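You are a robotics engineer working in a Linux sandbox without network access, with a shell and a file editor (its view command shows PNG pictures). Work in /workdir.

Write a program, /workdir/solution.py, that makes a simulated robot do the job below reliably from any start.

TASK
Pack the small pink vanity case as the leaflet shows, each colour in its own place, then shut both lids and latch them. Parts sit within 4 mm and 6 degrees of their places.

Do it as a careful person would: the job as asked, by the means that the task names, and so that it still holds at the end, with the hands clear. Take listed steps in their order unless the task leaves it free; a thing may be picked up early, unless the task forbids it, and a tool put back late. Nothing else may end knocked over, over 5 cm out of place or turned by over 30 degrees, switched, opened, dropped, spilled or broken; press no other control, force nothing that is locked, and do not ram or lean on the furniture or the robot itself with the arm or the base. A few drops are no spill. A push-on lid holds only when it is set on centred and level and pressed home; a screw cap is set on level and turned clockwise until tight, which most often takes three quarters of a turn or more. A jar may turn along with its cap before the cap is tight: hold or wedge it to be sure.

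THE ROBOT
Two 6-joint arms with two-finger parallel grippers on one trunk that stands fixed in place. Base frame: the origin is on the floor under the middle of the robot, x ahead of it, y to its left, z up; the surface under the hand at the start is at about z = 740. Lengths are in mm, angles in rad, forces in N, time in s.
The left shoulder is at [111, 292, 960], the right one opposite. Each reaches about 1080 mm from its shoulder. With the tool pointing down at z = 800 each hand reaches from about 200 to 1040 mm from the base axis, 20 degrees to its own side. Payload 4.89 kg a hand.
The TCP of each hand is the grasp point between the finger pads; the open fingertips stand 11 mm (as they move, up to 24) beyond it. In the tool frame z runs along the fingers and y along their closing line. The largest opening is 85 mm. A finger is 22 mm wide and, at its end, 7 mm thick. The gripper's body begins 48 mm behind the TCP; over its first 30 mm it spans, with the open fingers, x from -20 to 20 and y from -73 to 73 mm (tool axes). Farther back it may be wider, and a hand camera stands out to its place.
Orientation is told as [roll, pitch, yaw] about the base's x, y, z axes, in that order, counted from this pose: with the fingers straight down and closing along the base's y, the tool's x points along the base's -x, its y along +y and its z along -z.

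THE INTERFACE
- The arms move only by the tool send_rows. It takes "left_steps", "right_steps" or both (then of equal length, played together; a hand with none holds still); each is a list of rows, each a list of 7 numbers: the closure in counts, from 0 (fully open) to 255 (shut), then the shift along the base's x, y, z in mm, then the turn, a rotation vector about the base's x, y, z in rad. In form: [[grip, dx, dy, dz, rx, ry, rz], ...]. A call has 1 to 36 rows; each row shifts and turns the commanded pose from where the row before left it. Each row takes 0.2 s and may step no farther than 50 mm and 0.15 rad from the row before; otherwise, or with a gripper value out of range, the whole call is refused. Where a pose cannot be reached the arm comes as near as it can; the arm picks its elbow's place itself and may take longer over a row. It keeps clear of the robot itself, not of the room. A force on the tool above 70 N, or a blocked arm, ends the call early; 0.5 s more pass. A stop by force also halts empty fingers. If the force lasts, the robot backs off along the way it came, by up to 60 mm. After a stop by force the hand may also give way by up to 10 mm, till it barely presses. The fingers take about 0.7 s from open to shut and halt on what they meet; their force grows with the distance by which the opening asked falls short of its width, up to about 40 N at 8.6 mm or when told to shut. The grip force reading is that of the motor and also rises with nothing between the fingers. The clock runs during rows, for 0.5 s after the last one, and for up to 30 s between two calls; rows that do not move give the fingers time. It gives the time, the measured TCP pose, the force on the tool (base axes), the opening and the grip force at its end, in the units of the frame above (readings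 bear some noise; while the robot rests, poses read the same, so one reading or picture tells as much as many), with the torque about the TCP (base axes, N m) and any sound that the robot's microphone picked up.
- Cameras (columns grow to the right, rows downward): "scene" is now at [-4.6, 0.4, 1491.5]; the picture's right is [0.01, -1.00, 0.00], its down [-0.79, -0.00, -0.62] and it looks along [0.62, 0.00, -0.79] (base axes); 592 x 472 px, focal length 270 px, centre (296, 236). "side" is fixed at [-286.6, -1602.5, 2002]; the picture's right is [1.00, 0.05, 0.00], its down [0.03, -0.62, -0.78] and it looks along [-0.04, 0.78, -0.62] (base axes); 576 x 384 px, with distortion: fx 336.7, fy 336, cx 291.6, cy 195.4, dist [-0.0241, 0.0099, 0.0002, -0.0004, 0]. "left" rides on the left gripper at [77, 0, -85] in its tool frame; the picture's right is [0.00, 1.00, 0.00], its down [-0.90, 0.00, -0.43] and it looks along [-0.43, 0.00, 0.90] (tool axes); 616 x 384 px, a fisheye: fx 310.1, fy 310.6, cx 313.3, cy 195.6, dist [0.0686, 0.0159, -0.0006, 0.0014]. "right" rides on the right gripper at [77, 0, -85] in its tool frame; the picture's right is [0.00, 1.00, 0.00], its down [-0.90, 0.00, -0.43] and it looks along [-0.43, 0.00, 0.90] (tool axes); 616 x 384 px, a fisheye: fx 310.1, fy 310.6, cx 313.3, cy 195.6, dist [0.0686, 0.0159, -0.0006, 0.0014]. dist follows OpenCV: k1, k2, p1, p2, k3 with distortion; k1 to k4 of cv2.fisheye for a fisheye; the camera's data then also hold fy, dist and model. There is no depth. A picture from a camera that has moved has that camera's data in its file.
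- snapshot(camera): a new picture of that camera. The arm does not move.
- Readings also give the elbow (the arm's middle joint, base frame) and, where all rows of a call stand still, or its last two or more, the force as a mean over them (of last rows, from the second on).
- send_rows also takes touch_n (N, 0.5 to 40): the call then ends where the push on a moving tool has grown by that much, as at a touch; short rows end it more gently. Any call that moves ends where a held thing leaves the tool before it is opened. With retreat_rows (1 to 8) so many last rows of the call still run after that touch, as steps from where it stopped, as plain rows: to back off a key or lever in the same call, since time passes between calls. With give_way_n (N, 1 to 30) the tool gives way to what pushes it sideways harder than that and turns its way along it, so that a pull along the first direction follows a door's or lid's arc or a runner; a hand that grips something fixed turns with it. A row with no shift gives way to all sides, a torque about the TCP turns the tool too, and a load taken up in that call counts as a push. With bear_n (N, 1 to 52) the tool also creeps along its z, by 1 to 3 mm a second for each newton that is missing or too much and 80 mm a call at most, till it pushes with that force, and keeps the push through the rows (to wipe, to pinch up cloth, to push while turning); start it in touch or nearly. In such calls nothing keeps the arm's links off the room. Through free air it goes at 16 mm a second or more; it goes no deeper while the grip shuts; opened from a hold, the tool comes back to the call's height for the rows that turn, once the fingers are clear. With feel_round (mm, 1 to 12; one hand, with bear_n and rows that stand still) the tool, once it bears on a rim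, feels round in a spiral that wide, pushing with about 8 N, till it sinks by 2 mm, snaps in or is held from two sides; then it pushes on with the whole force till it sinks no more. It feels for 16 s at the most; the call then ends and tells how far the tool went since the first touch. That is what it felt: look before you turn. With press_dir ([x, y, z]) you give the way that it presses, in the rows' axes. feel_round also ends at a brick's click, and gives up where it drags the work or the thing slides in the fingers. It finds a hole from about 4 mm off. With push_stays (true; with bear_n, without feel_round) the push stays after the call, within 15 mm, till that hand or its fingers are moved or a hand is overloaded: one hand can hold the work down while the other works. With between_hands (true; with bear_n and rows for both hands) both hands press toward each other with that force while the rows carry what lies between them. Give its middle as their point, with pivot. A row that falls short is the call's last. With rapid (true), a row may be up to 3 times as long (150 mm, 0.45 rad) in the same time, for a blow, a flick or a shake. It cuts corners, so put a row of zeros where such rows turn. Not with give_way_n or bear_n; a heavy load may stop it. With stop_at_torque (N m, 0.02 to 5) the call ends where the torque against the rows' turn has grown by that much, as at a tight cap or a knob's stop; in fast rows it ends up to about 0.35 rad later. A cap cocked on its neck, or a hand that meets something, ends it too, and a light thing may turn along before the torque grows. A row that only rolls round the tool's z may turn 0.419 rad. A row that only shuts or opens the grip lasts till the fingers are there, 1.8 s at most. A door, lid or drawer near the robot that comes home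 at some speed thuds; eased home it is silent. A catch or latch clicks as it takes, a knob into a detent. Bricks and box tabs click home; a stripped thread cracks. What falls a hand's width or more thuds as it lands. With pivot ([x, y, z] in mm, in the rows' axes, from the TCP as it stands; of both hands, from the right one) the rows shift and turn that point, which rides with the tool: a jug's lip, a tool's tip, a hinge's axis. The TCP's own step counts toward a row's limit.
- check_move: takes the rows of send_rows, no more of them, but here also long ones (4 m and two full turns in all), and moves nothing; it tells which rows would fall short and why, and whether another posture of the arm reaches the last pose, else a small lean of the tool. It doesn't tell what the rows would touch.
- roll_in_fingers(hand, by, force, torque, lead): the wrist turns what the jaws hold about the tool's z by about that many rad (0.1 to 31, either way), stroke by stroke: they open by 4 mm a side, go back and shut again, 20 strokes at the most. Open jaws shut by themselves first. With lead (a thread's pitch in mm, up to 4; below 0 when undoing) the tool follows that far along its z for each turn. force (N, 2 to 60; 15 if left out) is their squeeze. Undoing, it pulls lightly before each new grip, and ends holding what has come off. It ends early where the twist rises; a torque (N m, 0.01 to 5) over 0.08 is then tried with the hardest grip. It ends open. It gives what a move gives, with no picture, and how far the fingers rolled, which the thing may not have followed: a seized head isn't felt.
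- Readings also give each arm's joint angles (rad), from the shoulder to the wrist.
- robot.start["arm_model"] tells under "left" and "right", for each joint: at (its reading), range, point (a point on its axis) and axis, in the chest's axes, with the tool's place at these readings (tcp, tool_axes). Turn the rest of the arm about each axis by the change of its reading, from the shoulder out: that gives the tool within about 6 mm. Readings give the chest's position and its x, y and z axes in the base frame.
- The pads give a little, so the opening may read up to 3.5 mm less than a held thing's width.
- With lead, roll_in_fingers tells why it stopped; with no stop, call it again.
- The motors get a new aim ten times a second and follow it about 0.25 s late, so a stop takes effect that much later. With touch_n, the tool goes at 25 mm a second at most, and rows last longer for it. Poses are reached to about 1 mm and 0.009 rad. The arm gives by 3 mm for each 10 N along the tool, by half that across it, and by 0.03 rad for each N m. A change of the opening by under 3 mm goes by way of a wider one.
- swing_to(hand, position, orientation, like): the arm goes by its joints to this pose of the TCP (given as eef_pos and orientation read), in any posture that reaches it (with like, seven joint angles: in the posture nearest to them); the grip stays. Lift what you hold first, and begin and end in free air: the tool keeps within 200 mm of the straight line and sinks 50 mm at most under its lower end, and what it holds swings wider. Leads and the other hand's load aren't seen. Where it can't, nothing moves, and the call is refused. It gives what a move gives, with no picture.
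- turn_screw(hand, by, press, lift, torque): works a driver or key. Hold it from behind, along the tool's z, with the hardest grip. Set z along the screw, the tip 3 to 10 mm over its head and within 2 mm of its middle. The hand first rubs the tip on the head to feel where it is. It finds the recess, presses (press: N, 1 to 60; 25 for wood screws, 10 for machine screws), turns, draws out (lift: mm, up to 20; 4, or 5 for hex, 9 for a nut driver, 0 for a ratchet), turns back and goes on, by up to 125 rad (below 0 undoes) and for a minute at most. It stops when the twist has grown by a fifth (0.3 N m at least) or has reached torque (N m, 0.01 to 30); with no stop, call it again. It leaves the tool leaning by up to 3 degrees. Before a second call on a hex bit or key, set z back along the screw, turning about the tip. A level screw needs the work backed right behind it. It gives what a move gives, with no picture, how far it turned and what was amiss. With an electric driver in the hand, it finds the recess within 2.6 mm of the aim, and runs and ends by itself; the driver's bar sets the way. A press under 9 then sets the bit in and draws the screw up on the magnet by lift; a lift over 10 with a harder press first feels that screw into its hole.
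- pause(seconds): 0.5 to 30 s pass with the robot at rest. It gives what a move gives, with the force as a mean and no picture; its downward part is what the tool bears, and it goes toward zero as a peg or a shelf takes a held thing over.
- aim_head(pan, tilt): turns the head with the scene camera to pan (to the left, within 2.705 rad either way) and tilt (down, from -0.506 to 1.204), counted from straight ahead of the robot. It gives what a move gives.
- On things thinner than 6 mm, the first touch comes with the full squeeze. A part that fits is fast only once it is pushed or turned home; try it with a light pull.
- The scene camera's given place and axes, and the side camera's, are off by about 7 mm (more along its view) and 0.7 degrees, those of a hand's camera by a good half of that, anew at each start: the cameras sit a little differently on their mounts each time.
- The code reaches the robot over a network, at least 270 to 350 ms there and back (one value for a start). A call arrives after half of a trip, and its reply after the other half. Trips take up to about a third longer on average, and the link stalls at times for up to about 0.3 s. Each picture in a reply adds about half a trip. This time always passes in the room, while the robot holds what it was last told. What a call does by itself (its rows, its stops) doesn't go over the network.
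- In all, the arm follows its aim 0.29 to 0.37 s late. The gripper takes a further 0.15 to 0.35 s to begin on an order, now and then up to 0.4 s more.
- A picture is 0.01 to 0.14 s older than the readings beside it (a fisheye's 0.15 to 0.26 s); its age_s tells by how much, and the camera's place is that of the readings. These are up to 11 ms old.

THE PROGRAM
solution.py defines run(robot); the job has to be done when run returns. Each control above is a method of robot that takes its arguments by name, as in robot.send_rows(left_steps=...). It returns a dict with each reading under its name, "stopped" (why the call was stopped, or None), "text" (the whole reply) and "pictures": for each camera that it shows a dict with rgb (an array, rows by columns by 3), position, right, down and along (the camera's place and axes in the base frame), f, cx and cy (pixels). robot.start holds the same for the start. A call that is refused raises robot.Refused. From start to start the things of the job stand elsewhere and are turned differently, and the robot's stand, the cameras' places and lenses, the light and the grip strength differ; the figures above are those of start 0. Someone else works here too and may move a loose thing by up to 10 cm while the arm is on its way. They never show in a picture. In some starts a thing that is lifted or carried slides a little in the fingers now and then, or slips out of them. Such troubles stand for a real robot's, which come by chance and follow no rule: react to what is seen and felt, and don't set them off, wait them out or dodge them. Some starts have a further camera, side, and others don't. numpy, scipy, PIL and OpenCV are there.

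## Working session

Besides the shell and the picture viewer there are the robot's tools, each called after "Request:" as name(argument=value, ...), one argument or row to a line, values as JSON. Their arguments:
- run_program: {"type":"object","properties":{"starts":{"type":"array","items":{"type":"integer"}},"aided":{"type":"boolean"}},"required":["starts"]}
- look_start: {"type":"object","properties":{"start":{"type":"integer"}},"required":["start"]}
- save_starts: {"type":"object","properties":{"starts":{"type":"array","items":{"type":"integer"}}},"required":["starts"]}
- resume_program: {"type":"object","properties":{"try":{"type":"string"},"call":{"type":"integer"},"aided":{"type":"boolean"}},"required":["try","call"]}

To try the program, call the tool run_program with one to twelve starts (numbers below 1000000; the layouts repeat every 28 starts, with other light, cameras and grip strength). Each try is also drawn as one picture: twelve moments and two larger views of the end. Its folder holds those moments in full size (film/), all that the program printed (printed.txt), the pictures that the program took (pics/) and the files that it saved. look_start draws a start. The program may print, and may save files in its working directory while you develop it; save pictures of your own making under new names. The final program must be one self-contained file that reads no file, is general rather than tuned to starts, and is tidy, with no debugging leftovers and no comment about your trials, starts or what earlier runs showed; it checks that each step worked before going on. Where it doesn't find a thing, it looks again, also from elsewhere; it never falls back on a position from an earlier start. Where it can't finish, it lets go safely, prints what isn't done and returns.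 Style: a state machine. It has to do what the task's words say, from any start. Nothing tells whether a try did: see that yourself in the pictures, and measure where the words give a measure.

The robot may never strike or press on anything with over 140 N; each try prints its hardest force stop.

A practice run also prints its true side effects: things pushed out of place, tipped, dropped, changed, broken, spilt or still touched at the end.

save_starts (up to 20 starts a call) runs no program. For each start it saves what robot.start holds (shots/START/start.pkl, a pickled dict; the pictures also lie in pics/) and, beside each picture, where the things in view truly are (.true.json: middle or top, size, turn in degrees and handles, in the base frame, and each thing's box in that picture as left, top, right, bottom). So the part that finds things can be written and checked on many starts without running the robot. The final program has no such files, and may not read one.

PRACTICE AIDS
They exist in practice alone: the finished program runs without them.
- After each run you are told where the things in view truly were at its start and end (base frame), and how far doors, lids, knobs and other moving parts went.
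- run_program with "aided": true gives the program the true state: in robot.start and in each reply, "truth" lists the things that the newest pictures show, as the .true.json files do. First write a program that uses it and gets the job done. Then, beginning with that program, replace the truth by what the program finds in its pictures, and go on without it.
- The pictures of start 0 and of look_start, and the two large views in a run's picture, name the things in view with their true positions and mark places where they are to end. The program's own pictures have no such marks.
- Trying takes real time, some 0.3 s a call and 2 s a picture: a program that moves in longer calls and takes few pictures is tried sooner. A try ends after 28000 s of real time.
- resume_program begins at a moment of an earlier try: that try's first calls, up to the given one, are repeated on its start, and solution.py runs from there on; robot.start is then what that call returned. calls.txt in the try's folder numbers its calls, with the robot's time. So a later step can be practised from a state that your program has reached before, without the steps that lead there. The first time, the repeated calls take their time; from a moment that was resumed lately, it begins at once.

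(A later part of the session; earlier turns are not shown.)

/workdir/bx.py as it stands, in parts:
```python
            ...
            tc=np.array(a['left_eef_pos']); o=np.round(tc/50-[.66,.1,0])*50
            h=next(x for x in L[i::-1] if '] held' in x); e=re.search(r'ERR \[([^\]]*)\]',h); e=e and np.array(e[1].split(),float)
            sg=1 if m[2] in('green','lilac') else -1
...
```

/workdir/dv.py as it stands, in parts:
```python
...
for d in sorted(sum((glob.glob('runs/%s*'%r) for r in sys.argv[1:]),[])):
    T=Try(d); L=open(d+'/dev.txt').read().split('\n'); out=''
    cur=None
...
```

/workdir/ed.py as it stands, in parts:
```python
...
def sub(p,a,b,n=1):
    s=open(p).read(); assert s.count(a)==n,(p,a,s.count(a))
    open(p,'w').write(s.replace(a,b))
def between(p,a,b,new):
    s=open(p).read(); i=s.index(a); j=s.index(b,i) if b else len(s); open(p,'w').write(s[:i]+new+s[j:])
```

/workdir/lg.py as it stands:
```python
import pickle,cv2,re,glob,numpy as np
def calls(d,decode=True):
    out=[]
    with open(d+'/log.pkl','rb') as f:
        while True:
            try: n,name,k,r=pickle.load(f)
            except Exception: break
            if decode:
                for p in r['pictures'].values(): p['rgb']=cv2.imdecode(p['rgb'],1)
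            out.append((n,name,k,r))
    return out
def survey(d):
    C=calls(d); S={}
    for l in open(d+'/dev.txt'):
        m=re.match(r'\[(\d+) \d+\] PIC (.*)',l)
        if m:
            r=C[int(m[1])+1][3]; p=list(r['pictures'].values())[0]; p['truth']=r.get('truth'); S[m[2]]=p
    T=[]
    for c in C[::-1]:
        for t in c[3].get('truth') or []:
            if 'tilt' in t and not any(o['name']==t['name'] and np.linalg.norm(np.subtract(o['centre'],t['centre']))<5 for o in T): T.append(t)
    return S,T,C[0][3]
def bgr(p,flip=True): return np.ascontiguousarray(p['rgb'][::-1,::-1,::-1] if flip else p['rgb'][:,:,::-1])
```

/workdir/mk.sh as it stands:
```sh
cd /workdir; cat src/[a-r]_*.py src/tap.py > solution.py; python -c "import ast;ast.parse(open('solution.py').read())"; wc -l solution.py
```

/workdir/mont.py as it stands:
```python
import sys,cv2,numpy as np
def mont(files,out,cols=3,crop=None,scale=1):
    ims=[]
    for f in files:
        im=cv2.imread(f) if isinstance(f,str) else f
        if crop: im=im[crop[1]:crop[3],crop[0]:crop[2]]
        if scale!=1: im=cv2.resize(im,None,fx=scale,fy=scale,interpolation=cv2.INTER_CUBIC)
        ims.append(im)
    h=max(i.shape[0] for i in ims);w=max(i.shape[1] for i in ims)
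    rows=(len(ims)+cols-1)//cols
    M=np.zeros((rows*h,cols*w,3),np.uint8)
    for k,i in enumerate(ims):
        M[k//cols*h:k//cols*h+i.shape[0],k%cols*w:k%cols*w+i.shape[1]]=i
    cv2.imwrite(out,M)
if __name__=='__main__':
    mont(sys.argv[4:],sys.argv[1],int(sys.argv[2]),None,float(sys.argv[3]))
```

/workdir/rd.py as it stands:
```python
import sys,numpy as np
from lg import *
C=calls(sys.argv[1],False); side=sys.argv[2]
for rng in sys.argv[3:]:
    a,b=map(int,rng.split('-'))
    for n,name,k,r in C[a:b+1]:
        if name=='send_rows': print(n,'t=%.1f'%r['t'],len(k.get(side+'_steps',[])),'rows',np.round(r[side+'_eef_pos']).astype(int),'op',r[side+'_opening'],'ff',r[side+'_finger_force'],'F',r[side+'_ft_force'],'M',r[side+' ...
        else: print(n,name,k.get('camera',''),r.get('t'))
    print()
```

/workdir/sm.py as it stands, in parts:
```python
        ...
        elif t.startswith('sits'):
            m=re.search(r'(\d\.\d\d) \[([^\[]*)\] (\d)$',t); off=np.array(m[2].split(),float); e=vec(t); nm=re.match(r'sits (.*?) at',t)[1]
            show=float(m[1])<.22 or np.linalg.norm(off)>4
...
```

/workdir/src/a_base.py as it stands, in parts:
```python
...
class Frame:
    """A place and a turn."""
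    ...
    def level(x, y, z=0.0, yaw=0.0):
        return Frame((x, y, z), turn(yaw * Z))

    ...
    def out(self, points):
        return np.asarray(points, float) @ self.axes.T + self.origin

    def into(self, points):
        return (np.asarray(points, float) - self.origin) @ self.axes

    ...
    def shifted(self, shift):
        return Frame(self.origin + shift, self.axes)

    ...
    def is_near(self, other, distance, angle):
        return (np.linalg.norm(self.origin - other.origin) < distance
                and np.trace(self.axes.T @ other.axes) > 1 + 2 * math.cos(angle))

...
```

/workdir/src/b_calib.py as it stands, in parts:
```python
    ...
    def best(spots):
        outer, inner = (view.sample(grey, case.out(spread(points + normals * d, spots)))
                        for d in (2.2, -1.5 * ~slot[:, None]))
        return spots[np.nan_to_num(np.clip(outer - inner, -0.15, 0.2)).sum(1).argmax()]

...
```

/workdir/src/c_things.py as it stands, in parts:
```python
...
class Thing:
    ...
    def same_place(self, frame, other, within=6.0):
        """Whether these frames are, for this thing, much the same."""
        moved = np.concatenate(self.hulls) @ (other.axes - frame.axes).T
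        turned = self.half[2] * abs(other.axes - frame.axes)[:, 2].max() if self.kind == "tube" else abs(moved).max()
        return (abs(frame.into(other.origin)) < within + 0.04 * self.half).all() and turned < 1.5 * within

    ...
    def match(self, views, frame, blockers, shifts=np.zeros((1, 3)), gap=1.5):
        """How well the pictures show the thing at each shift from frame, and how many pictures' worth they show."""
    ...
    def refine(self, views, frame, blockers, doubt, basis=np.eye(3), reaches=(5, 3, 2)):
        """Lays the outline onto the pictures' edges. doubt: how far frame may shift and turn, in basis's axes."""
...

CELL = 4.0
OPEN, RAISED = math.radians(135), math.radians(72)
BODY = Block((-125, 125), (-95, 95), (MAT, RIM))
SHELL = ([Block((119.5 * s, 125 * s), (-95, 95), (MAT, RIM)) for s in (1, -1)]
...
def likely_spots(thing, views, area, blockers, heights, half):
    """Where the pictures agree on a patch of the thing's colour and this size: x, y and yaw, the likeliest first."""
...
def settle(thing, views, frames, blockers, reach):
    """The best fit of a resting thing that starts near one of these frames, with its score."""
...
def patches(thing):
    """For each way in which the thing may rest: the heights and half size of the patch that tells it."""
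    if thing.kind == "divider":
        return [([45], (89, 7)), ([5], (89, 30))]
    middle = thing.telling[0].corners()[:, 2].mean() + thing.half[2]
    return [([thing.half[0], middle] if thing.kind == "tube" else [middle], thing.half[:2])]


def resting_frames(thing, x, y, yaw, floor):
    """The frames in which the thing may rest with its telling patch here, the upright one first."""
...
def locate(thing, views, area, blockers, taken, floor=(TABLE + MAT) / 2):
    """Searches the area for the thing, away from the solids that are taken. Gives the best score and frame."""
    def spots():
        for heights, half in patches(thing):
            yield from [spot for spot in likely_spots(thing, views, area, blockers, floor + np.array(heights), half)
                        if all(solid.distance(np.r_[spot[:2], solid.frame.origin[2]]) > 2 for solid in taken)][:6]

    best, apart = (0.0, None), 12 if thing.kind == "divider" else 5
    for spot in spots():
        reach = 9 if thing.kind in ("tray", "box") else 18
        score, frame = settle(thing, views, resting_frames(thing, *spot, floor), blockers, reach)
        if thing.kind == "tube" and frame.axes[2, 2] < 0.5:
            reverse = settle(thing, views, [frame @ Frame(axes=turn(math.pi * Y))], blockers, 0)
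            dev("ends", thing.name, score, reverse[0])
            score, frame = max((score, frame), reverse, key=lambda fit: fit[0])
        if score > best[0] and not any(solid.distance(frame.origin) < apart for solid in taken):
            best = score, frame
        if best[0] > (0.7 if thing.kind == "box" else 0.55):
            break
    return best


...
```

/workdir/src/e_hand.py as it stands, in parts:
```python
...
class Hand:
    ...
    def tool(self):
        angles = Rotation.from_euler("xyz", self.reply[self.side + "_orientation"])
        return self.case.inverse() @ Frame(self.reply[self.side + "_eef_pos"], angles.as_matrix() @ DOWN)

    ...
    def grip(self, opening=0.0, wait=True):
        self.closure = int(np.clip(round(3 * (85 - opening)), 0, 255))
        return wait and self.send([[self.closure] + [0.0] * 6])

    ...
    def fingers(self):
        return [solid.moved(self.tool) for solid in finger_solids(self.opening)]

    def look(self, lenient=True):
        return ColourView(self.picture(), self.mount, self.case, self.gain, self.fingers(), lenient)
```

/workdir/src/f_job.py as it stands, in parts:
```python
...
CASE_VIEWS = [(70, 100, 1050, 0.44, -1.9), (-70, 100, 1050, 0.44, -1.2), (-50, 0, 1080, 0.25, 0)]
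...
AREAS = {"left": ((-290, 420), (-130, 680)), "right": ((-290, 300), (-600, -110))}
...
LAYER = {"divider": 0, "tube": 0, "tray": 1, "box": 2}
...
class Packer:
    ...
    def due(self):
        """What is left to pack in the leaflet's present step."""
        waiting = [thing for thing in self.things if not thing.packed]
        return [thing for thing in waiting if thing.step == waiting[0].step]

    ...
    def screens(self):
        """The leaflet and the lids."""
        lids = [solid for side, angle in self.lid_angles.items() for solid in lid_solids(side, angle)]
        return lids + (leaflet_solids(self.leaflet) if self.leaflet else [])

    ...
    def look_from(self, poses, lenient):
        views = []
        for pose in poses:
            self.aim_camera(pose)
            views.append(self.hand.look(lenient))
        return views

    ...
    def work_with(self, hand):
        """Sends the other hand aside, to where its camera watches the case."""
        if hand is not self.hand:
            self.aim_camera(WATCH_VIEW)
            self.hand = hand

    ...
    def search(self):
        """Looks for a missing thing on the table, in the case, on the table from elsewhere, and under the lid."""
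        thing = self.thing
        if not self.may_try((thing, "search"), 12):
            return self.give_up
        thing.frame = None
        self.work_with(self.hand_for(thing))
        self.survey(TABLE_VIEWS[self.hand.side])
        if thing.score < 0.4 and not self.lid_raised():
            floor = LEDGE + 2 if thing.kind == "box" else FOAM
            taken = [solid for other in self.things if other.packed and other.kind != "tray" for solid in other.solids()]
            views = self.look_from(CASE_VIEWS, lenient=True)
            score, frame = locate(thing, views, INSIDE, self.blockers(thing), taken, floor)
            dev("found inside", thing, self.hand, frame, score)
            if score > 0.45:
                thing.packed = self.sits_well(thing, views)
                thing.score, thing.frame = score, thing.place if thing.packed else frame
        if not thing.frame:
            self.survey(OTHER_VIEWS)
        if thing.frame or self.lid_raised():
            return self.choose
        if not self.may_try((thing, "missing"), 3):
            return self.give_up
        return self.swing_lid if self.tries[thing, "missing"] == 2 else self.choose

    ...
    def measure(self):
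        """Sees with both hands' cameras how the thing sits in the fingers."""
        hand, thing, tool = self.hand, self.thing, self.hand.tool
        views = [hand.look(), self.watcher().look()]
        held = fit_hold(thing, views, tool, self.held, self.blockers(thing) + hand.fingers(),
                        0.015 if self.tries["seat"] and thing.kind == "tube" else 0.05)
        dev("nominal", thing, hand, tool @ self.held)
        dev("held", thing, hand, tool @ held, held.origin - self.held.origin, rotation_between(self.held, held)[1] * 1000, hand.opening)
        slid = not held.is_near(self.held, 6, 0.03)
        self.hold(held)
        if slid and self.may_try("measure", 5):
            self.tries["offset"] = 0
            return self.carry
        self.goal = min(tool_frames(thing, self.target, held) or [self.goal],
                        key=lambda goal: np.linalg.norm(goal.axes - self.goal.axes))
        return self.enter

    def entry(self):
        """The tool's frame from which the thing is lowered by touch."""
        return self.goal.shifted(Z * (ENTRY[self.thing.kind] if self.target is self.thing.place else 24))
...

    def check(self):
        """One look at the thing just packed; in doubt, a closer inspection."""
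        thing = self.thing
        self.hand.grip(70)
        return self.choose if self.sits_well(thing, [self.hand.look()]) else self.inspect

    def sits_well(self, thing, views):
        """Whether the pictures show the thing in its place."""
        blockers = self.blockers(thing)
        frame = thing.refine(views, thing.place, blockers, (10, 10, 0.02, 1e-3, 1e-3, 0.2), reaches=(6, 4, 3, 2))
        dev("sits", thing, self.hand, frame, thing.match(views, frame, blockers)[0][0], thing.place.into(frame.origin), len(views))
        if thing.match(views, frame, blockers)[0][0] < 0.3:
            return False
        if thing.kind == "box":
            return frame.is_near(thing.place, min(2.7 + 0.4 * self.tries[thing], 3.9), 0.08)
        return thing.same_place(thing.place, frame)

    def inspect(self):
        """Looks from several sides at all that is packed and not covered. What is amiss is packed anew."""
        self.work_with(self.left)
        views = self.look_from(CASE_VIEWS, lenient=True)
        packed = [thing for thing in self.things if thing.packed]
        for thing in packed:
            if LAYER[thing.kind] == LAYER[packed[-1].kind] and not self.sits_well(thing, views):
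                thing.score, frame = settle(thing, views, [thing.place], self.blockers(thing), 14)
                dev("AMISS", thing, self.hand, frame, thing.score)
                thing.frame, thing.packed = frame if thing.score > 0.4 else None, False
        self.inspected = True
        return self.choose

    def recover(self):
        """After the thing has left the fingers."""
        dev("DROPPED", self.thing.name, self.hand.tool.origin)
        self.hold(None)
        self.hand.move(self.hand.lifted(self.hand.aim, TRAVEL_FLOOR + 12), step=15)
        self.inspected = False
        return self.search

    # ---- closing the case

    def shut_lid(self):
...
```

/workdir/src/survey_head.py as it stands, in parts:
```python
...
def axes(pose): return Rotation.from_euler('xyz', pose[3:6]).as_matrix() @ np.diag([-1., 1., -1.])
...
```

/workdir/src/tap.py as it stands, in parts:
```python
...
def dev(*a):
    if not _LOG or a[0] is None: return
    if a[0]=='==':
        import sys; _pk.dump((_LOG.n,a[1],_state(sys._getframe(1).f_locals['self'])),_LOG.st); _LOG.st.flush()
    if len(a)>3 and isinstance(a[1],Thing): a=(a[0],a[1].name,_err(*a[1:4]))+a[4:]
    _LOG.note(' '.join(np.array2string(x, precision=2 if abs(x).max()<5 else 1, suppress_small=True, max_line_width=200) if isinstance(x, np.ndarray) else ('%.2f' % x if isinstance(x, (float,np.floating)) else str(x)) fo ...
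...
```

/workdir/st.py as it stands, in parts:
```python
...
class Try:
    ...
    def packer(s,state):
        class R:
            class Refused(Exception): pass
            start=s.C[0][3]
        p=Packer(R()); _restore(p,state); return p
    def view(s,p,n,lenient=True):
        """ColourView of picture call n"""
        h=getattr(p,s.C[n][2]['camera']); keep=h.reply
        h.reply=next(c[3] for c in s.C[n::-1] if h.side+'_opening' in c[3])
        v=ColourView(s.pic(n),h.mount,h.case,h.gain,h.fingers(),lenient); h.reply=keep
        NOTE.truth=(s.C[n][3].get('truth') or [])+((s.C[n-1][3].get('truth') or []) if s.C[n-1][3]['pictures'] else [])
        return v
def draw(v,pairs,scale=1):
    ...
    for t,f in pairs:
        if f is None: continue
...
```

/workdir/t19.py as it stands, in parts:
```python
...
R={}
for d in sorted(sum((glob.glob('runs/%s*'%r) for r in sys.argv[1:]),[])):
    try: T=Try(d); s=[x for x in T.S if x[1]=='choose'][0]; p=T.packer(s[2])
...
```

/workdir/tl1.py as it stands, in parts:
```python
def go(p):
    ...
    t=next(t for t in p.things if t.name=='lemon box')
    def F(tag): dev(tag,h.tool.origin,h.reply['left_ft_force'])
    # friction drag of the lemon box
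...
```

```bash
cd /workdir; export OMP_NUM_THREADS=1 OPENBLAS_NUM_THREADS=1; cat > bx3.py <<'E'
import re
from st import *
rows=[]
for d in sorted(sum((glob.glob('runs/%s*'%r) for r in sys.argv[1:]),[])):
    T=Try(d); L=open(d+'/dev.txt').read().split('\n')
    for i,s in enumerate(T.S):
        if s[1]=='release' and s[2]['thing']>=12 and isinstance(s[2]['target'],str):
            if 'foot' not in s[2] or not isinstance(s[2]['foot'],tuple): s[2]['foot']=None
            p=T.packer(s[2]); h=p.left; t=p.thing; f=h.tool@p.held
            l=next((l for l in L if l.startswith('[') and int(l[1:].split()[0])>s[0] and 'sits '+t.name in l),None)
            hl=[l for l in L if l.startswith('[') and int(l[1:].split()[0])<=s[0] and 'held '+t.name in l][-1]
            m=re.search(r'(\d\.\d\d) \[([^\[]*)\] (\d)$',l); off=np.array(m[2].split(),float)
            e=re.search(r'ERR \[([^\]]*)\]',hl); e=np.array(e[1].split(),float) if e else np.zeros(3)
            tz=h.tool.axes[:,2]; r=T.C[s[0]][3]
            print(d[5:].replace('start',''),t.name[:5],'off %+.1f %+.1f'%tuple(off[:2]),'| exp',np.round(f.origin-t.place.origin,1),'herr',e,'pitch %+.0f'%np.degrees(np.arcsin(tz[0])),'tilt %+.1f'%np.degrees(np.arcsin(f.axes[0,2])),'pad',np.round(h.tool.out(13*Z)-f.origin)[[0,2]],'F',r['left_ft_force'])
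E
python bx3.py 030 026 2>&1 | awk '{x=$4; if (x<0) x=-x; print x, $0}' | sort -rn | cut -d' ' -f2- | sed 's/  */ /g' | awk 'NR<=24 || NR%6==0'
```

```text
026_91 lilac off -3.3 -0.2 | exp [ 0.5 0. -0.7] herr [ 1.2 -0.4 -0.4] pitch +27 tilt -0.2 pad [-27. 11.] F [-0.1, -0.6, 1.3]
030_114 lemon off -3.2 +0.1 | exp [ 0.1 -0.1 -0.2] herr [ 1. 0.1 -0.6] pitch +24 tilt -0.2 pad [-24. 10.] F [-0.1, 0.1, 1.7]
030_113 white off -3.1 +0.1 | exp [ 0.2 0.2 -1.1] herr [1.4 0.6 0.1] pitch +29 tilt -0.3 pad [-25. 11.] F [-0.2, -0.1, 0.8]
030_105 green off -2.6 -0.9 | exp [-0.1 -0.1 -0.6] herr [ 1. -0.3 -0.7] pitch +24 tilt -0.1 pad [-25. 11.] F [1.1, 0.3, 1.2]
026_97 lilac off -2.0 -0.8 | exp [ 0. -0.4 0.5] herr [ 1.3 1.3 -0.1] pitch +24 tilt -0.2 pad [-22. 10.] F [-0.6, 0.3, 0.8]
030_108 lilac off -1.9 +0.7 | exp [-0.3 -0.9 0. ] herr [ 0.3 -0.8 0.3] pitch +24 tilt -0.0 pad [-24. 10.] F [0.9, -0.5, 1.8]
026_91 green off -1.9 -0.8 | exp [-0.4 -1.2 -0.7] herr [ 0.5 -0.3 -0.7] pitch -0 tilt -0.1 pad [1. 9.] F [-0.4, 0.0, 1.1]
030_104 lemon off -1.4 +1.7 | exp [0.3 0.8 0.9] herr [ 0.5 -0. -0.4] pitch +24 tilt +0.2 pad [-24. 11.] F [-0.7, -0.1, 1.1]
026_97 green off -1.4 -0.7 | exp [ 0. -0.1 -0.4] herr [ 0.7 0.2 -0.4] pitch -0 tilt +0.2 pad [-0. 8.] F [0.7, 0.0, 0.8]
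026_96 lemon off -1.4 -0.8 | exp [-0.8 0.1 -0.9] herr [ 0.5 1. -1.2] pitch +0 tilt -0.1 pad [0. 9.] F [0.9, -1.0, 1.8]
026_91 white off -1.4 +0.4 | exp [ 0.4 -0.1 -0.2] herr [ 0.6 -0.5 -0.6] pitch -1 tilt +0.0 pad [-1. 10.] F [-0.8, -0.3, 1.2]
026_102 green off -1.4 +1.7 | exp [ 0.2 0.4 -1.4] herr [ 0.9 -0.6 -2.5] pitch +0 tilt -0.1 pad [-1. 7.] F [0.5, 0.5, 1.2]
030_115 green off -1.3 +1.2 | exp [-0.6 0.4 2.7] herr [ 0.6 -0.5 -0.9] pitch +0 tilt -0.4 pad [-1. 9.] F [0.3, 0.0, -0.4]
030_112 lemon off -1.3 +1.2 | exp [-0.2 0.7 -0.6] herr [ 0.4 -0.2 -0.5] pitch -0 tilt +0.1 pad [-1. 9.] F [0.5, 0.0, 1.2]
026_102 lilac off -1.3 +0.8 | exp [ 0.1 -0.7 -0.3] herr [ 0.3 -0.3 -0.1] pitch -0 tilt +0.1 pad [1. 8.] F [-0.1, -0.2, 1.7]
026_100 lilac off -1.3 -0.4 | exp [ 0.4 -0. 0.2] herr [-0.1 0.7 0.5] pitch +12 tilt -0.0 pad [-22. 9.] F [0.0, 0.1, 0.8]
030_115 lemon off -1.2 +1.0 | exp [-0.6 -0.3 -0.9] herr [ 0.7 0. -1.1] pitch +0 tilt -0.3 pad [-0. 9.] F [-0.1, 0.6, 1.4]
026_95 white off -1.2 +1.0 | exp [ 0.3 -0.2 0.8] herr [ 0.1 -0.4 -0.1] pitch -0 tilt +0.1 pad [0. 8.] F [-0.8, 0.1, 1.1]
030_109 green off -1.1 +0.5 | exp [-0.3 -0.2 -0.8] herr [ 0.4 -1.2 -0.6] pitch +0 tilt -0.1 pad [1. 8.] F [0.6, -0.1, 1.8]
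030_108 lemon off -1.1 +1.5 | exp [ 0.7 -0.6 -0.2] herr [ 0.6 -0.5 -0.4] pitch +25 tilt -0.5 pad [-2. 10.] F [-0.4, -0.8, 0.5]
030_107 white off -1.1 -0.6 | exp [-0. -0.9 0.5] herr [ 0.6 -0. 0.5] pitch -0 tilt +0.1 pad [-1. 8.] F [-0.8, 0.5, -0.3]
030_109 white off -1.0 +0.4 | exp [-0.2 -0.5 0.2] herr [ 0.4 -1.1 0.3] pitch +0 tilt -0.1 pad [1. 8.] F [1.0, -0.2, 1.0]
026_93 green off -1.0 -1.1 | exp [-1.5 -0.3 -0.9] herr [ 1. 0.9 -1. ] pitch -0 tilt +0.2 pad [-1. 9.] F [0.8, -0.1, 0.5]
026_92 green off -1.0 -0.1 | exp [ 0.4 0.2 -1.1] herr [ 0.1 -0.2 -1.2] pitch -0 tilt +0.1 pad [-0. 9.] F [0.3, -0.1, 0.6]
026_92 lemon off -0.8 -0.5 | exp [-0.6 -0.5 -0.8] herr [-0.1 0.5 -1. ] pitch -2 tilt -0.3 pad [-0. 9.] F [-0.7, -0.6, -0.3]
030_108 green off -0.6 -0.2 | exp [-0.6 0.1 -1. ] herr [ 0.5 -0.8 -0.4] pitch -0 tilt +0.3 pad [1. 9.] F [0.1, -0.9, 0.4]
030_112 white off -0.4 +0.7 | exp [-0.5 -0.1 0.5] herr [ 0.5 -0.5 -0.3] pitch -1 tilt +0.3 pad [-1. 8.] F [-0.1, -0.5, 0.3]
030_111 green off -0.2 -1.4 | exp [-0.1 -0.4 -1.6] herr [ 0.3 0.1 -1.7] pitch -0 tilt +0.2 pad [-2. 9.] F [-0.4, -0.1, 0.2]
030_106 lemon off -0.1 +1.1 | exp [ 1.2 -0.8 0.9] herr [ 0.7 -0.8 -0.1] pitch +1 tilt -0.4 pad [-1. 10.] F [0.3, -0.4, 0.3]
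030_106 green off -0.0 +0.5 | exp [-0.1 -0.1 0.1] herr [-0. 0.2 -1. ] pitch -0 tilt -0.1 pad [-1. 9.] F [0.2, 0.3, -0.2]
030_110 lilac off +1.2 -0.3 | exp [ 0.1 -0. 0. ] herr [-0.1 0.7 -0.1] pitch -24 tilt +0.5 pad [22. 10.] F [-0.8, 0.0, 0.3]
030_113 lilac off +0.6 -0.6 | exp [ 1. -0.3 0.2] herr [ 0.2 1. -0.5] pitch -24 tilt +0.1 pad [ 3. 10.] F [-0.5, -0.7, 1.0]
026_100 green off +0.4 -0.2 | exp [-0.2 -0. -1.4] herr [ 1.1 -0.2 -0.7] pitch -0 tilt -0.0 pad [-1. 9.] F [-0.9, -1.3, 1.7]
030_114 lilac off +0.2 +0.5 | exp [ 0.4 -0. 0.4] herr [-0.2 -0.3 0.6] pitch +1 tilt -0.3 pad [-0. 8.] F [0.0, -0.1, 1.1]
026_92 white off +0.2 +0.1 | exp [0.1 0.1 0.2] herr [-1. -0.3 -0.4] pitch -0 tilt +0.2 pad [0. 9.] F [0.6, -0.4, 0.6]
```

```bash
cd /workdir; export OMP_NUM_THREADS=1 OPENBLAS_NUM_THREADS=1; python bx3.py 030 026 029 025 > o1.txt 2>&1; python - <<'E'
import re,numpy as np
R=[]
for l in open('/workdir/o1.txt'):
    m=re.search(r'off (\S+) (\S+) \| exp \[(.*?)\] herr \[(.*?)\] pitch (\S+) tilt (\S+) pad \[(.*?)\]',l)
    if not m: print(l); continue
    R.append([float(m[1]),float(m[2]),*map(float,m[3].split()),*map(float,m[4].split()),float(m[5]),float(m[6]),*map(float,m[7].split())])
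R=np.array(R); print(len(R))
ox,oy,ex,ey,ez,hx,hy,hz,pitch,tilt,px,pz=R.T
A=np.c_[np.ones(len(R)),np.sin(np.radians(pitch)),px]
for nm,y in (('off',ox),('off-exp',ox-ex),('herr',hx),('off-exp+herr',ox-ex+hx)):
    c=np.linalg.lstsq(A,y,rcond=None)[0]; print(nm,c.round(3),'sd',y.std().round(2),(y-A@c).std().round(2),'max',abs(y-A@c).max().round(2))
print('y',oy.mean(),oy.std(),abs(oy).max())
for r in R[(abs(pitch)>6)|(abs(px)>8)]: print(r[[0,2,5,8,10]])
E
```

```text
101
off [-0.313 -0.568  0.066] sd 0.99 0.67 max 1.65
off-exp [-0.45  -0.635  0.065] sd 0.97 0.65 max 1.41
herr [ 0.262  0.273 -0.011] sd 0.45 0.42 max 1.26
off-exp+herr [-0.187 -0.362  0.054] sd 0.88 0.66 max 1.94
y 0.03663366336633664 0.8350873283648187 3.5
[-1.3  0.5  0.  24.  -3. ]
[  0.9   0.1   0.  -24.   22. ]
[ -1.3   0.4  -0.1  12.  -22. ]
[  1.4  -0.   -0.1 -24.   23. ]
[ -0.8   0.1  -0.2 -29.    5. ]
[ -3.3   0.5   1.2  27.  -27. ]
[ 0.4  0.3  0.6 -0.  19. ]
[  1.2  -0.1   0.4 -24.   23. ]
[ -2.    0.    1.3  24.  -22. ]
[  2.2   0.8   0.1 -24.   23. ]
[-0.1  0.7  0.8 12.  -1. ]
[ -0.1   0.1   0.3 -24.    3. ]
[ 0.2  0.2  0.4 12.  -2. ]
[ -1.4   0.3   0.5  24.  -24. ]
[ -0.7   0.3   0.4 -25.    3. ]
[ -2.6  -0.1   1.   24.  -25. ]
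[ 0.8  0.7  0.1 24.  -3. ]
[  2.5   0.4   0.2 -25.   24. ]
[ 0.9  0.6 -0.3 -0.  21. ]
[-1.1  0.7  0.6 25.  -2. ]
[ -1.9  -0.3   0.3  24.  -24. ]
[  1.2   0.1  -0.1 -24.   22. ]
[  0.6   1.    0.2 -24.    3. ]
[ -3.1   0.2   1.4  29.  -25. ]
[-0.1  0.3 -0.3 12.  -3. ]
[ -3.2   0.1   1.   24.  -24. ]
[ -0.7   1.2   0.2  -1.  -19. ]
[ -0.4   0.7   0.6  -0.  -20. ]
```

```bash
cd /workdir; python rd.py runs/030_start106 left 406-412; python rd.py runs/030_start105 left 374-380; grep -n "tray" runs/026_start99/dev.txt | grep -v others | cut -c1-190 | sed 's/  */ /g' | head -30; sed -n '/] == choose red lip/,$p' runs/030_start112/dev.txt | grep -v others | head -0; grep -v others runs/030_start112/dev.txt | awk -F'[][ ]' '$2>=120 && $2<=200' | cut -c1-170 | sed 's/  */ /g' | grep -E "plan|make_room|approach|shove|found|release"
```

```text
406 snapshot left None
407 t=902.0 20 rows [582 316 884] op 0.1 ff 31.5 F [0.5, -0.6, -0.1] M [0.0, 0.02, 0.01]  []
408 t=910.2 36 rows [582  86 929] op 0.1 ff 30.2 F [0.3, -0.3, 1.4] M [0.01, -0.02, -0.02]  []
409 t=911.8 2 rows [582  84 927] op 0.1 ff 29.8 F [0.4, 0.2, 0.6] M [-0.03, -0.03, 0.0]  []
410 t=916.2 17 rows [581  72 906] op 0.1 ff 30.2 F [0.4, -0.4, 0.8] M [-0.03, 0.02, 0.0]  []
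411 t=920.1 23 rows [581  71 902] op 0.1 ff 29.8 F [-0.1, -0.5, 0.8] M [-0.03, 0.01, 0.0] row 15 (left hand): the force on the tool changed ['heard: thud']
412 t=922.1 5 rows [ 581   71 1001] op 0.1 ff 32.0 F [0.2, -0.2, 0.0] M [0.0, 0.05, -0.01]  []

374 snapshot left None
375 t=841.3 20 rows [532 117 885] op 0.1 ff 26.6 F [-0.2, -0.2, 0.6] M [-0.01, -0.02, 0.02]  []
376 t=849.5 36 rows [ 533 -115  930] op 0.1 ff 22.8 F [0.0, 0.9, 0.0] M [0.02, 0.0, 0.02]  []
377 t=851.0 2 rows [ 532 -117  927] op 0.1 ff 22.6 F [-0.6, -0.4, 0.2] M [0.0, -0.01, 0.0]  []
378 t=855.5 17 rows [ 532 -130  906] op 0.1 ff 23.1 F [-0.2, 0.7, 0.1] M [0.0, 0.02, -0.01]  []
379 t=860.0 23 rows [ 533 -131  902] op 0.1 ff 23.5 F [-0.1, -0.3, 1.2] M [-0.02, -0.03, 0.01] row 18 (left hand): the force on the tool changed []
380 t=862.0 5 rows [ 533 -131 1000] op 0.1 ff 26.6 F [-0.3, -0.4, 0.6] M [-0.01, -0.03, 0.01]  []

28:[48 118] found tray at [ -45.2 -321.8 766. ] ERR [-0.2 0.2 -0. ] tilt 0.2/0 dyaw 0.1 0.88
295:[295 682] plan tray 0 0.00 0.88 3.28 26 [-24.7 -24.7 14. ]
296:[295 682] == approach tray
297:[298 685] hover tray at [ -45.2 -322.3 766.2] ERR [-0.2 -0.3 0.2] tilt 0.3/0 dyaw 0.0 0.79 [-0.01 -0.45 0.19]
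300:[300 692] == lift tray
302:[303 698] == search tray
303:[309 707] found tray at [ -50.7 -245.6 766.1] ERR [ -0.7 -10.6 0.1] tilt 1.0/0 dyaw 0.4 0.66
304:[309 707] == choose tray
305:[309 707] plan tray 0 5.03 0.65 3.20 26 [ -0. -80. 14.]
306:[309 707] == approach tray
307:[312 713] hover tray at [ -50.2 -243.7 766.3] ERR [-0.2 -8.7 0.3] tilt 0.4/0 dyaw 0.4 0.53 [0.43 1.86 0.2 ]
309:[313 719] == lift tray
311:[315 724] == carry tray
312:[317 732] == measure tray
314:[319 732] nominal tray at [ 0.5 -1.2 883.7] ERR [ 0.5 10.8 -0.3] tilt 0.2/1 dyaw -0.4
315:[319 732] held tray at [ 0.4 -14.4 878.7] ERR [ 0.4 -2.4 -5.3] tilt 0.2/1 dyaw -0.4 [10. 0. 9.8] -0.67 5.80
316:[319 732] == carry tray
317:[321 736] == measure tray
319:[323 736] nominal tray at [ -0.2 -0.5 884.9] ERR [-0.2 -2.5 -5.1] tilt 0.2/1 dyaw -0.4
320:[323 736] held tray at [ -0.2 -0.4 885. ] ERR [-0.2 -2.4 -5. ] tilt 0.2/1 dyaw -0.4 [-0.11 0. -0.08] -0.69 5.80
321:[323 736] == enter tray
322:[324 740] == seat tray
325:[325 742] == release tray
326:[328 748] == check tray
327:[330 750] sits tray at [ 0.1 1.3 850. ] ERR [ 0.1 0.3 -6. ] tilt 0.0/5 dyaw -0.2 0.76 [ 1.27 -0.05 -0. ] 1
328:[330 750] == choose tray
[121 293] plan red lip colour 0 2.09 0.72 6.78 41.50 [ 0. 0. 15.]
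[121 293] plan pink lip colour NONE
[121 293] == approach red lip colour
[133 323] == release red lip colour
[138 331] plan pink lip colour NONE
[138 331] == make_room pink lip colour
[138 331] plan pink lip colour 0 0.00 0.05 4.49 41.50 [ 0. 0. 15.]
[138 331] plan pink lip colour 0 0.00 0.05 4.49 41.50 [ 0. 0. 15.]
[138 331] plan pink lip colour NONE
[138 331] plan pink lip colour NONE
[138 331] plan brown skin tint NONE
[138 331] plan lilac box 1 0.00 0.20 1.80 72 [ 0. 0. 15.]
[138 331] == approach lilac box
[151 366] == release lilac box
[154 372] plan pink lip colour NONE
[154 372] == make_room pink lip colour
[154 372] plan pink lip colour 0 0.00 0.05 4.49 41.50 [ 0. 0. 15.]
[154 372] plan pink lip colour 0 0.00 0.05 4.49 41.50 [ 0. 0. 15.]
[154 372] plan pink lip colour NONE
[154 372] plan brown skin tint NONE
[154 372] plan lemon box 1 0.00 0.70 1.74 72 [ 0. 0. 15.]
[154 372] == approach lemon box
[168 404] == release lemon box
[171 410] plan pink lip colour NONE
[171 410] == make_room pink lip colour
[171 410] plan pink lip colour 0 0.00 0.05 4.49 41.50 [ 0. 0. 15.]
[171 410] plan pink lip colour 0 0.00 0.05 4.49 41.50 [ 0. 0. 15.]
[171 410] plan brown skin tint NONE
[171 410] shove pink lip colour 50 [1. 0. 0.] [-0.24 0.24 -0.94]
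[190 454] found pink lip colour at [-13. 526.9 777.3] ERR [-0. -0.1 1.3] tilt 0.1/0 dyaw 0.0 0.49
[190 454] plan pink lip colour 0 0.00 0.05 4.49 41.50 [ 0. 0. 15.]
[190 454] == approach pink lip colour
```

```bash
cd /workdir; export OMP_NUM_THREADS=1 OPENBLAS_NUM_THREADS=1; sed -n 320,327p runs/026_start99/dev.txt | cut -c1-150; cat > t21.py <<'E'
from st import *
T=Try('runs/026_start99')
def P(n,name):
    s=[x for x in T.S if x[0]==n and x[1]==name][0]; s[2]['foot']=(np.array([220,0,740.]),np.eye(3)); return T.packer(s[2])
p=P(309,'choose'); t=p.things[11]
views=[T.view(p,n,False) for n in (305,307,309)]
ims=[draw(v,[(t,t.frame)]) for v in views]+[draw(T.view(p,312),[(t,t.frame)])]
q=P(319,'carry'); f=q.right.tool@q.held
ims+=[draw(T.view(q,n),[(t,f)]) for n in (318,319)]
cv2.imwrite('v/a.png',np.vstack([np.hstack(ims[i:i+2]) for i in (0,2,4)]))
bl=[BODY]+p.screens()
for h,half in patches(t):
    for spot in likely_spots(t,views,AREAS['right'],bl,743+np.array(h),half)[:3]:
        sc,f=settle(t,views,resting_frames(t,*spot,743),bl,9)
        T.view(p,309); print(np.array(spot),'%.2f'%sc,ERR(t,p.right,f))
        sc,f=settle(t,views,resting_frames(t,*spot,743),bl,18); print('  18: %.2f'%sc,ERR(t,p.right,f))
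E
timeout 300 python t21.py
```

```text
[323 736] held tray at [ -0.2  -0.4 885. ] ERR [-0.2 -2.4 -5. ] tilt 0.2/1 dyaw -0.4 [-0.11  0.   -0.08] -0.69 5.80
[323 736] == enter tray
[324 740] == seat tray
[325 742] STOP stopped in row 10 (right hand): the force on the tool changed by as much as was asked; the commanded pose now 
[325 742] seat [0. 0. 0.] [ 0.25 -0.18  3.52]
[325 742] == release tray
[328 748] == check tray
[330 750] sits tray at [  0.1   1.3 850. ] ERR [ 0.1  0.3 -6. ] tilt 0.0/5 dyaw -0.2 0.76 [ 1.27 -0.05 -0.  ] 1
[ -50.   -252.      1.54] 0.66 at [ -50.7 -245.6  766.1] ERR [ -0.7 -10.6   0.1] tilt 1.0/0 dyaw 0.4
  18: 0.86 at [ -50.6 -234.5  766. ] ERR [-0.6  0.5  0. ] tilt 0.3/0 dyaw 0.6
[ -50.   -228.      1.61] 0.86 at [ -50.6 -234.5  766. ] ERR [-0.6  0.5  0. ] tilt 0.3/0 dyaw 0.6
  18: 0.86 at [ -50.6 -234.5  766. ] ERR [-0.6  0.5  0. ] tilt 0.3/0 dyaw 0.6
[-290. -452.    0.] 0.06 at [-298.3 -460.7  761.4] ERR [-248.3 -225.7   -4.6] tilt 1.8/0 dyaw 89.9
  18: 0.30 at [-271.9 -434.7  764.1] ERR [-221.9 -199.7   -1.9] tilt 1.6/0 dyaw -88.8
```

View /workdir/v/a.png

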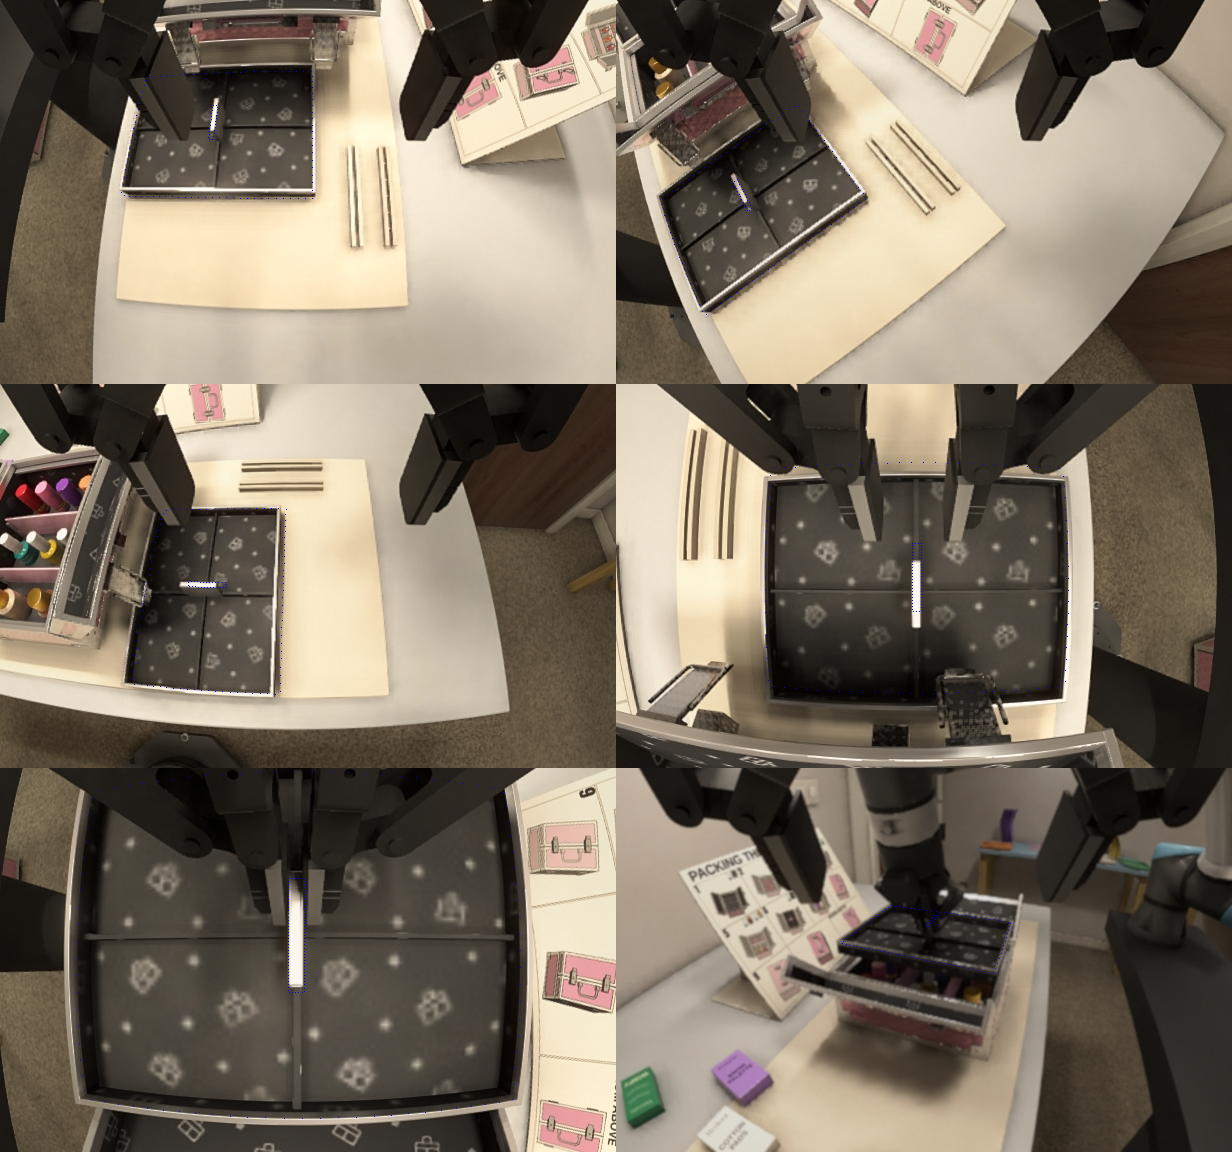

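```bash
cd /workdir; export OMP_NUM_THREADS=1 OPENBLAS_NUM_THREADS=1; cat > /tmp/e.py <<'E'
from ed import *
sub(T,'''        reach = 9 if thing.kind in ("tray", "box") else 18
        score, frame = settle(thing, views, resting_frames(thing, *spot, floor), blockers, reach)
''','''        reach = 9 if thing.kind == "box" else 18
        score, frame = settle(thing, views, resting_frames(thing, *spot, floor), blockers, reach)
''')
sub(T,'''if best[0] > (0.7 if thing.kind == "box" else 0.55):''','''if best[0] > SURE[thing.kind]:''')
sub(T,'''CELL = 4.0
''','''CELL = 4.0
SURE = {"divider": 0.55, "tube": 0.55, "tray": 0.8, "box": 0.7}
''')
between(J,"    def check(self):","    def recover(self):",'''    def check(self):
        """One look at the thing just packed. In doubt, and to see that the tray lies level, a closer inspection."""
        thing = self.thing
        self.hand.grip(70)
        return self.choose if thing.kind != "tray" and self.seen_in_place(thing, [self.hand.look()]) else self.inspect

    def seen_in_place(self, thing, views):
        """The thing's frame if the pictures show it in its place, else None."""
        blockers = self.blockers(thing)
        perched = (6, 0.1, 0.1) if thing.kind == "tray" else (0.02, 1e-3, 1e-3)
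        frame = thing.refine(views, thing.place, blockers, (10, 10, *perched, 0.2), reaches=(6, 6, 4, 3, 2))
        dev("sits", thing, self.hand, frame, thing.match(views, frame, blockers)[0][0], thing.place.into(frame.origin), len(views))
        if thing.kind == "box":
            in_place = frame.is_near(thing.place, min(2.3 + 0.4 * self.tries[thing], 3.9), 0.08)
        elif thing.kind == "tray":
            in_place = frame.is_near(thing.place, 4.5, 0.035)
        else:
            in_place = thing.same_place(thing.place, frame)
        return frame if in_place and thing.match(views, frame, blockers)[0][0] > 0.3 else None

    def inspect(self):
        """Looks from several sides at all that is packed and not covered. What is amiss is packed anew."""
        self.work_with(self.left)
        views = self.look_from(CASE_VIEWS, lenient=True)
        packed = [thing for thing in self.things if thing.packed]
        for thing in (thing for thing in packed if LAYER[thing.kind] == LAYER[packed[-1].kind]):
            frame = self.seen_in_place(thing, views)
            if not frame:
                thing.score, frame = settle(thing, views, [thing.place], self.blockers(thing), 14)
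                dev("AMISS", thing, self.hand, frame, thing.score)
                thing.frame, thing.packed = frame if thing.score > 0.4 else None, False
            elif thing.kind == "tray":
                # The tray has some play in the case, and the boxes' places have to suit both.
                halfway = Frame.level(*frame.origin[:2] / 2, 0, (frame.yaw - thing.place.yaw) / 2)
                for other in self.due():
                    other.place = halfway @ other.place
        self.inspected = True
        return self.choose

''')
sub(J,"thing.packed = self.sits_well(thing, views)","thing.packed = bool(self.seen_in_place(thing, views))")
sub(J,'''                        key=lambda goal: np.linalg.norm(goal.axes - self.goal.axes))
''','''                        key=lambda goal: np.linalg.norm(goal.axes - self.goal.axes))
        if thing.kind == "box":
            # Held off its middle, a box tips as it is let go, and ends a little nearer to the fingers.
            self.goal = self.goal.shifted((self.target.origin - self.goal.out(13 * Z)) * (0.075, 0.075, 0))
''')
E
PYTHONPATH=. python /tmp/e.py; cat ed.py; cat rs.py; sh mk.sh; cat > t22.py <<'E'
from st import *
NOTE.verbose=True
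for d in sorted(sum((glob.glob('runs/%s*'%r) for r in sys.argv[1:]),[])):
    T=Try(d); s=[x for x in T.S if x[1]=='inspect'][-1]
    if not isinstance(s[2]['foot'],tuple) or np.shape(s[2]['foot'][0])!=(3,): s[2]['foot']=(np.array([220,0,740.]),np.eye(3))
    p=T.packer(s[2]); p.hand=p.left
    ns=[c[0] for c in T.C[s[0]:] if c[1]=='snapshot'][:3]
    views=[T.view(p,n) for n in ns]
    p.seen_in_place(p.things[11],views)
E
timeout 500 python t22.py 030 | sed 's/  */ /g'
```

```text
H='src/e_hand.py'; P='src/d_plan.py'; J='src/f_job.py'; T='src/c_things.py'; A='src/a_base.py'; B='src/b_calib.py'
def sub(p,a,b,n=1):
    s=open(p).read(); assert s.count(a)==n,(p,a,s.count(a))
    open(p,'w').write(s.replace(a,b))
def between(p,a,b,new):
    s=open(p).read(); i=s.index(a); j=s.index(b,i) if b else len(s); open(p,'w').write(s[:i]+new+s[j:])
"""python rs.py <dir> <call> <tail.py>: solution.py that starts from the state logged at that call; tail defines go(p)"""
import sys,pickle,glob
S=[]
with open(sys.argv[1]+'/states.pkl','rb') as f:
    while True:
        try: S.append(pickle.load(f))
        except Exception: break
n=int(sys.argv[2]); s=[x for x in S if x[0]==n][0]; print('state',s[0],s[1])
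src=''.join(open(f).read() for f in sorted(glob.glob('src/[a-r]_*.py'))+['src/tap.py'])
tail=open(sys.argv[3]).read() if len(sys.argv)>3 else 'def go(p):\n    p.find_case=getattr(p,%r); p.run()\n'%s[1]
src+='\n'+tail+'''
def _run(robot):
    s=_pk.loads(%r)
    robot.start=dict(s['hands'][0][5],**s['hands'][1][5])
    p=Packer(robot); _restore(p,s); go(p)
'''%pickle.dumps(s[2])
open('solution.py','w').write(src)
1755 solution.py
 sits tray at [ -0.2 0.8 849.8] ERR [-0.2 -0.2 0.8] tilt 0.2/0 dyaw 0.2 0.91 [ 0.78 0.17 -0.21] 3
 sits tray at [ 0.5 -0.6 849.3] ERR [0.5 0.4 0.3] tilt 0.1/0 dyaw 0.4 0.91 [-0.59 -0.49 -0.71] 3
 sits tray at [ -0.6 -0.5 849.3] ERR [-0.6 -0.5 0.3] tilt 0.1/0 dyaw 0.2 0.91 [-0.47 0.57 -0.68] 3
 sits tray at [ 0.6 1. 849.2] ERR [-0.4 0. 0.2] tilt 0.1/0 dyaw 0.1 0.91 [ 1.02 -0.62 -0.78] 3
 sits tray at [ -0.5 0.8 849.2] ERR [ 0.5 -0.2 0.2] tilt 0.2/0 dyaw 0.0 0.90 [ 0.78 0.46 -0.76] 3
 sits tray at [ -0.1 2.3 849. ] ERR [-0.1 0.3 -0. ] tilt 0.2/0 dyaw 0.1 0.91 [ 2.34 0.12 -1.05] 3
 sits tray at [ 0.1 -0.6 849.3] ERR [ 0.1 -0.6 0.3] tilt 0.2/0 dyaw 0.1 0.90 [-0.6 -0.09 -0.67] 3
 sits tray at [ 0. 0.5 849. ] ERR [ 0. -0.5 0. ] tilt 0.0/0 dyaw 0.1 0.91 [ 0.52 -0.04 -0.97] 3
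 sits tray at [ -0. -0.5 849. ] ERR [-0. -0.5 0. ] tilt 0.0/0 dyaw -0.0 0.91 [-0.52 0. -0.96] 3
 sits tray at [ -0.3 0.8 849.1] ERR [-0.3 -0.2 0.1] tilt 0.1/0 dyaw -0.1 0.91 [ 0.85 0.32 -0.92] 3
 sits tray at [ -0.6 0.8 848.7] ERR [ 0.4 -0.2 -0.3] tilt 0.2/0 dyaw 0.2 0.90 [ 0.81 0.6 -1.28] 3
 sits tray at [ -0.3 1. 848.9] ERR [ 0.7 -0. -0.1] tilt 0.3/0 dyaw 0.3 0.91 [ 0.97 0.34 -1.11] 3
```

```bash
cd /workdir; python - <<'E'
s=open('rs.py').read()
s=s.replace("print('state',s[0],s[1])\n","print('state',s[0],s[1])\nimport numpy as np\nif not isinstance(s[2]['foot'],tuple) or np.shape(s[2]['foot'][0])!=(3,): s[2]['foot']=(np.array([220,0,740.]),np.eye(3))\n")
open('rs.py','w').write(s)
E
python rs.py runs/026_start99 328; sed -n 326,331p runs/026_start99/calls.txt | cut -c1-150
```

```text
state 328 check
326 744.0 s send_rows
327 746.5 s send_rows
328 748.4 s send_rows
329 750.4 s send_rows
330 750.7 s snapshot
331 754.5 s send_rows
```

Request:
resume_program(
  try="026_start99",
  call=328,
  aided=true,
)

```text
start 99: the program ran to its end; ended at 995 s after 175 calls; force stops 0; side effects: none; picture: runs/031_start99/film.png
truly, at the start (base frame, mm): case divider middle [646.0, -367.0, 776.0], turned -90.0 degrees; case divider middle [684.0, -367.0, 776.0], turned -90.0 degrees; matte lip colour middle [438.0, 470.0, 776.0], turned -19.0 degrees; matte lip colour middle [391.0, 466.0, 776.0], turned -2.0 degrees; matte lip colour middle [342.0, 408.0, 776.0], turned -162.0 degrees; matte lip colour middle [577.0, 182.0, 782.0], turned 79.0 degrees; nail lacquer middle [553.0, 334.0, 782.0], turned -147.0 degrees; nail lacquer middle [616.0, 354.0, 782.0], turned 18.0 degrees; nail lacquer middle [461.0, 519.0, 754.0], turned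 35.0 degrees; skin tint middle [738.0, 444.0, 776.0], turned -107.0 degrees; skin tint middle [516.0, 450.0, 757.0], turned 170.0 degrees; small lift-out tray middle [488.0, -367.0, 766.0], turned -90.0 degrees; wispy lash box middle [836.0, 331.0, 750.0], turned 70.0 degrees; cotton pad box middle [643.0, 296.0, 756.0], turned -90.0 degrees; brow palette middle [715.0, 220.0, 755.0], turned -100.0 degrees; hoop earring box middle [488.0, 284.0, 756.0], turned -175.0 degrees
truly, at the end (base frame, mm): case divider middle [553.0, -58.0, 781.0], turned 85.0 degrees; case divider middle [473.0, -53.0, 781.0], turned 85.0 degrees; matte lip colour middle [599.0, 1.0, 787.0], turned 36.0 degrees; matte lip colour middle [595.0, -40.0, 787.0], turned -39.0 degrees; matte lip colour middle [598.0, -90.0, 788.0], turned 167.0 degrees; matte lip colour middle [588.0, -124.0, 787.0], turned 102.0 degrees; nail lacquer middle [518.0, 1.0, 787.0], turned -57.0 degrees; nail lacquer middle [513.0, -55.0, 787.0], turned 14.0 degrees; nail lacquer middle [509.0, -111.0, 787.0], turned 84.0 degrees; skin tint middle [435.0, -9.0, 787.0], turned -127.0 degrees; skin tint middle [442.0, -89.0, 790.0], turned 19.0 degrees; small lift-out tray middle [535.0, -46.0, 864.0], turned 90.0 degrees; wispy lash box middle [836.0, 331.0, 750.0], turned 70.0 degrees; cotton pad box middle [643.0, 296.0, 756.0], turned -90.0 degrees; brow palette middle [715.0, 220.0, 755.0], turned -100.0 degrees; hoop earring box middle [488.0, 284.0, 756.0], turned -175.0 degrees
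Not done: tray, green box, lemon box, lilac box, white box, left lid, right lid, back latch, front latch
```

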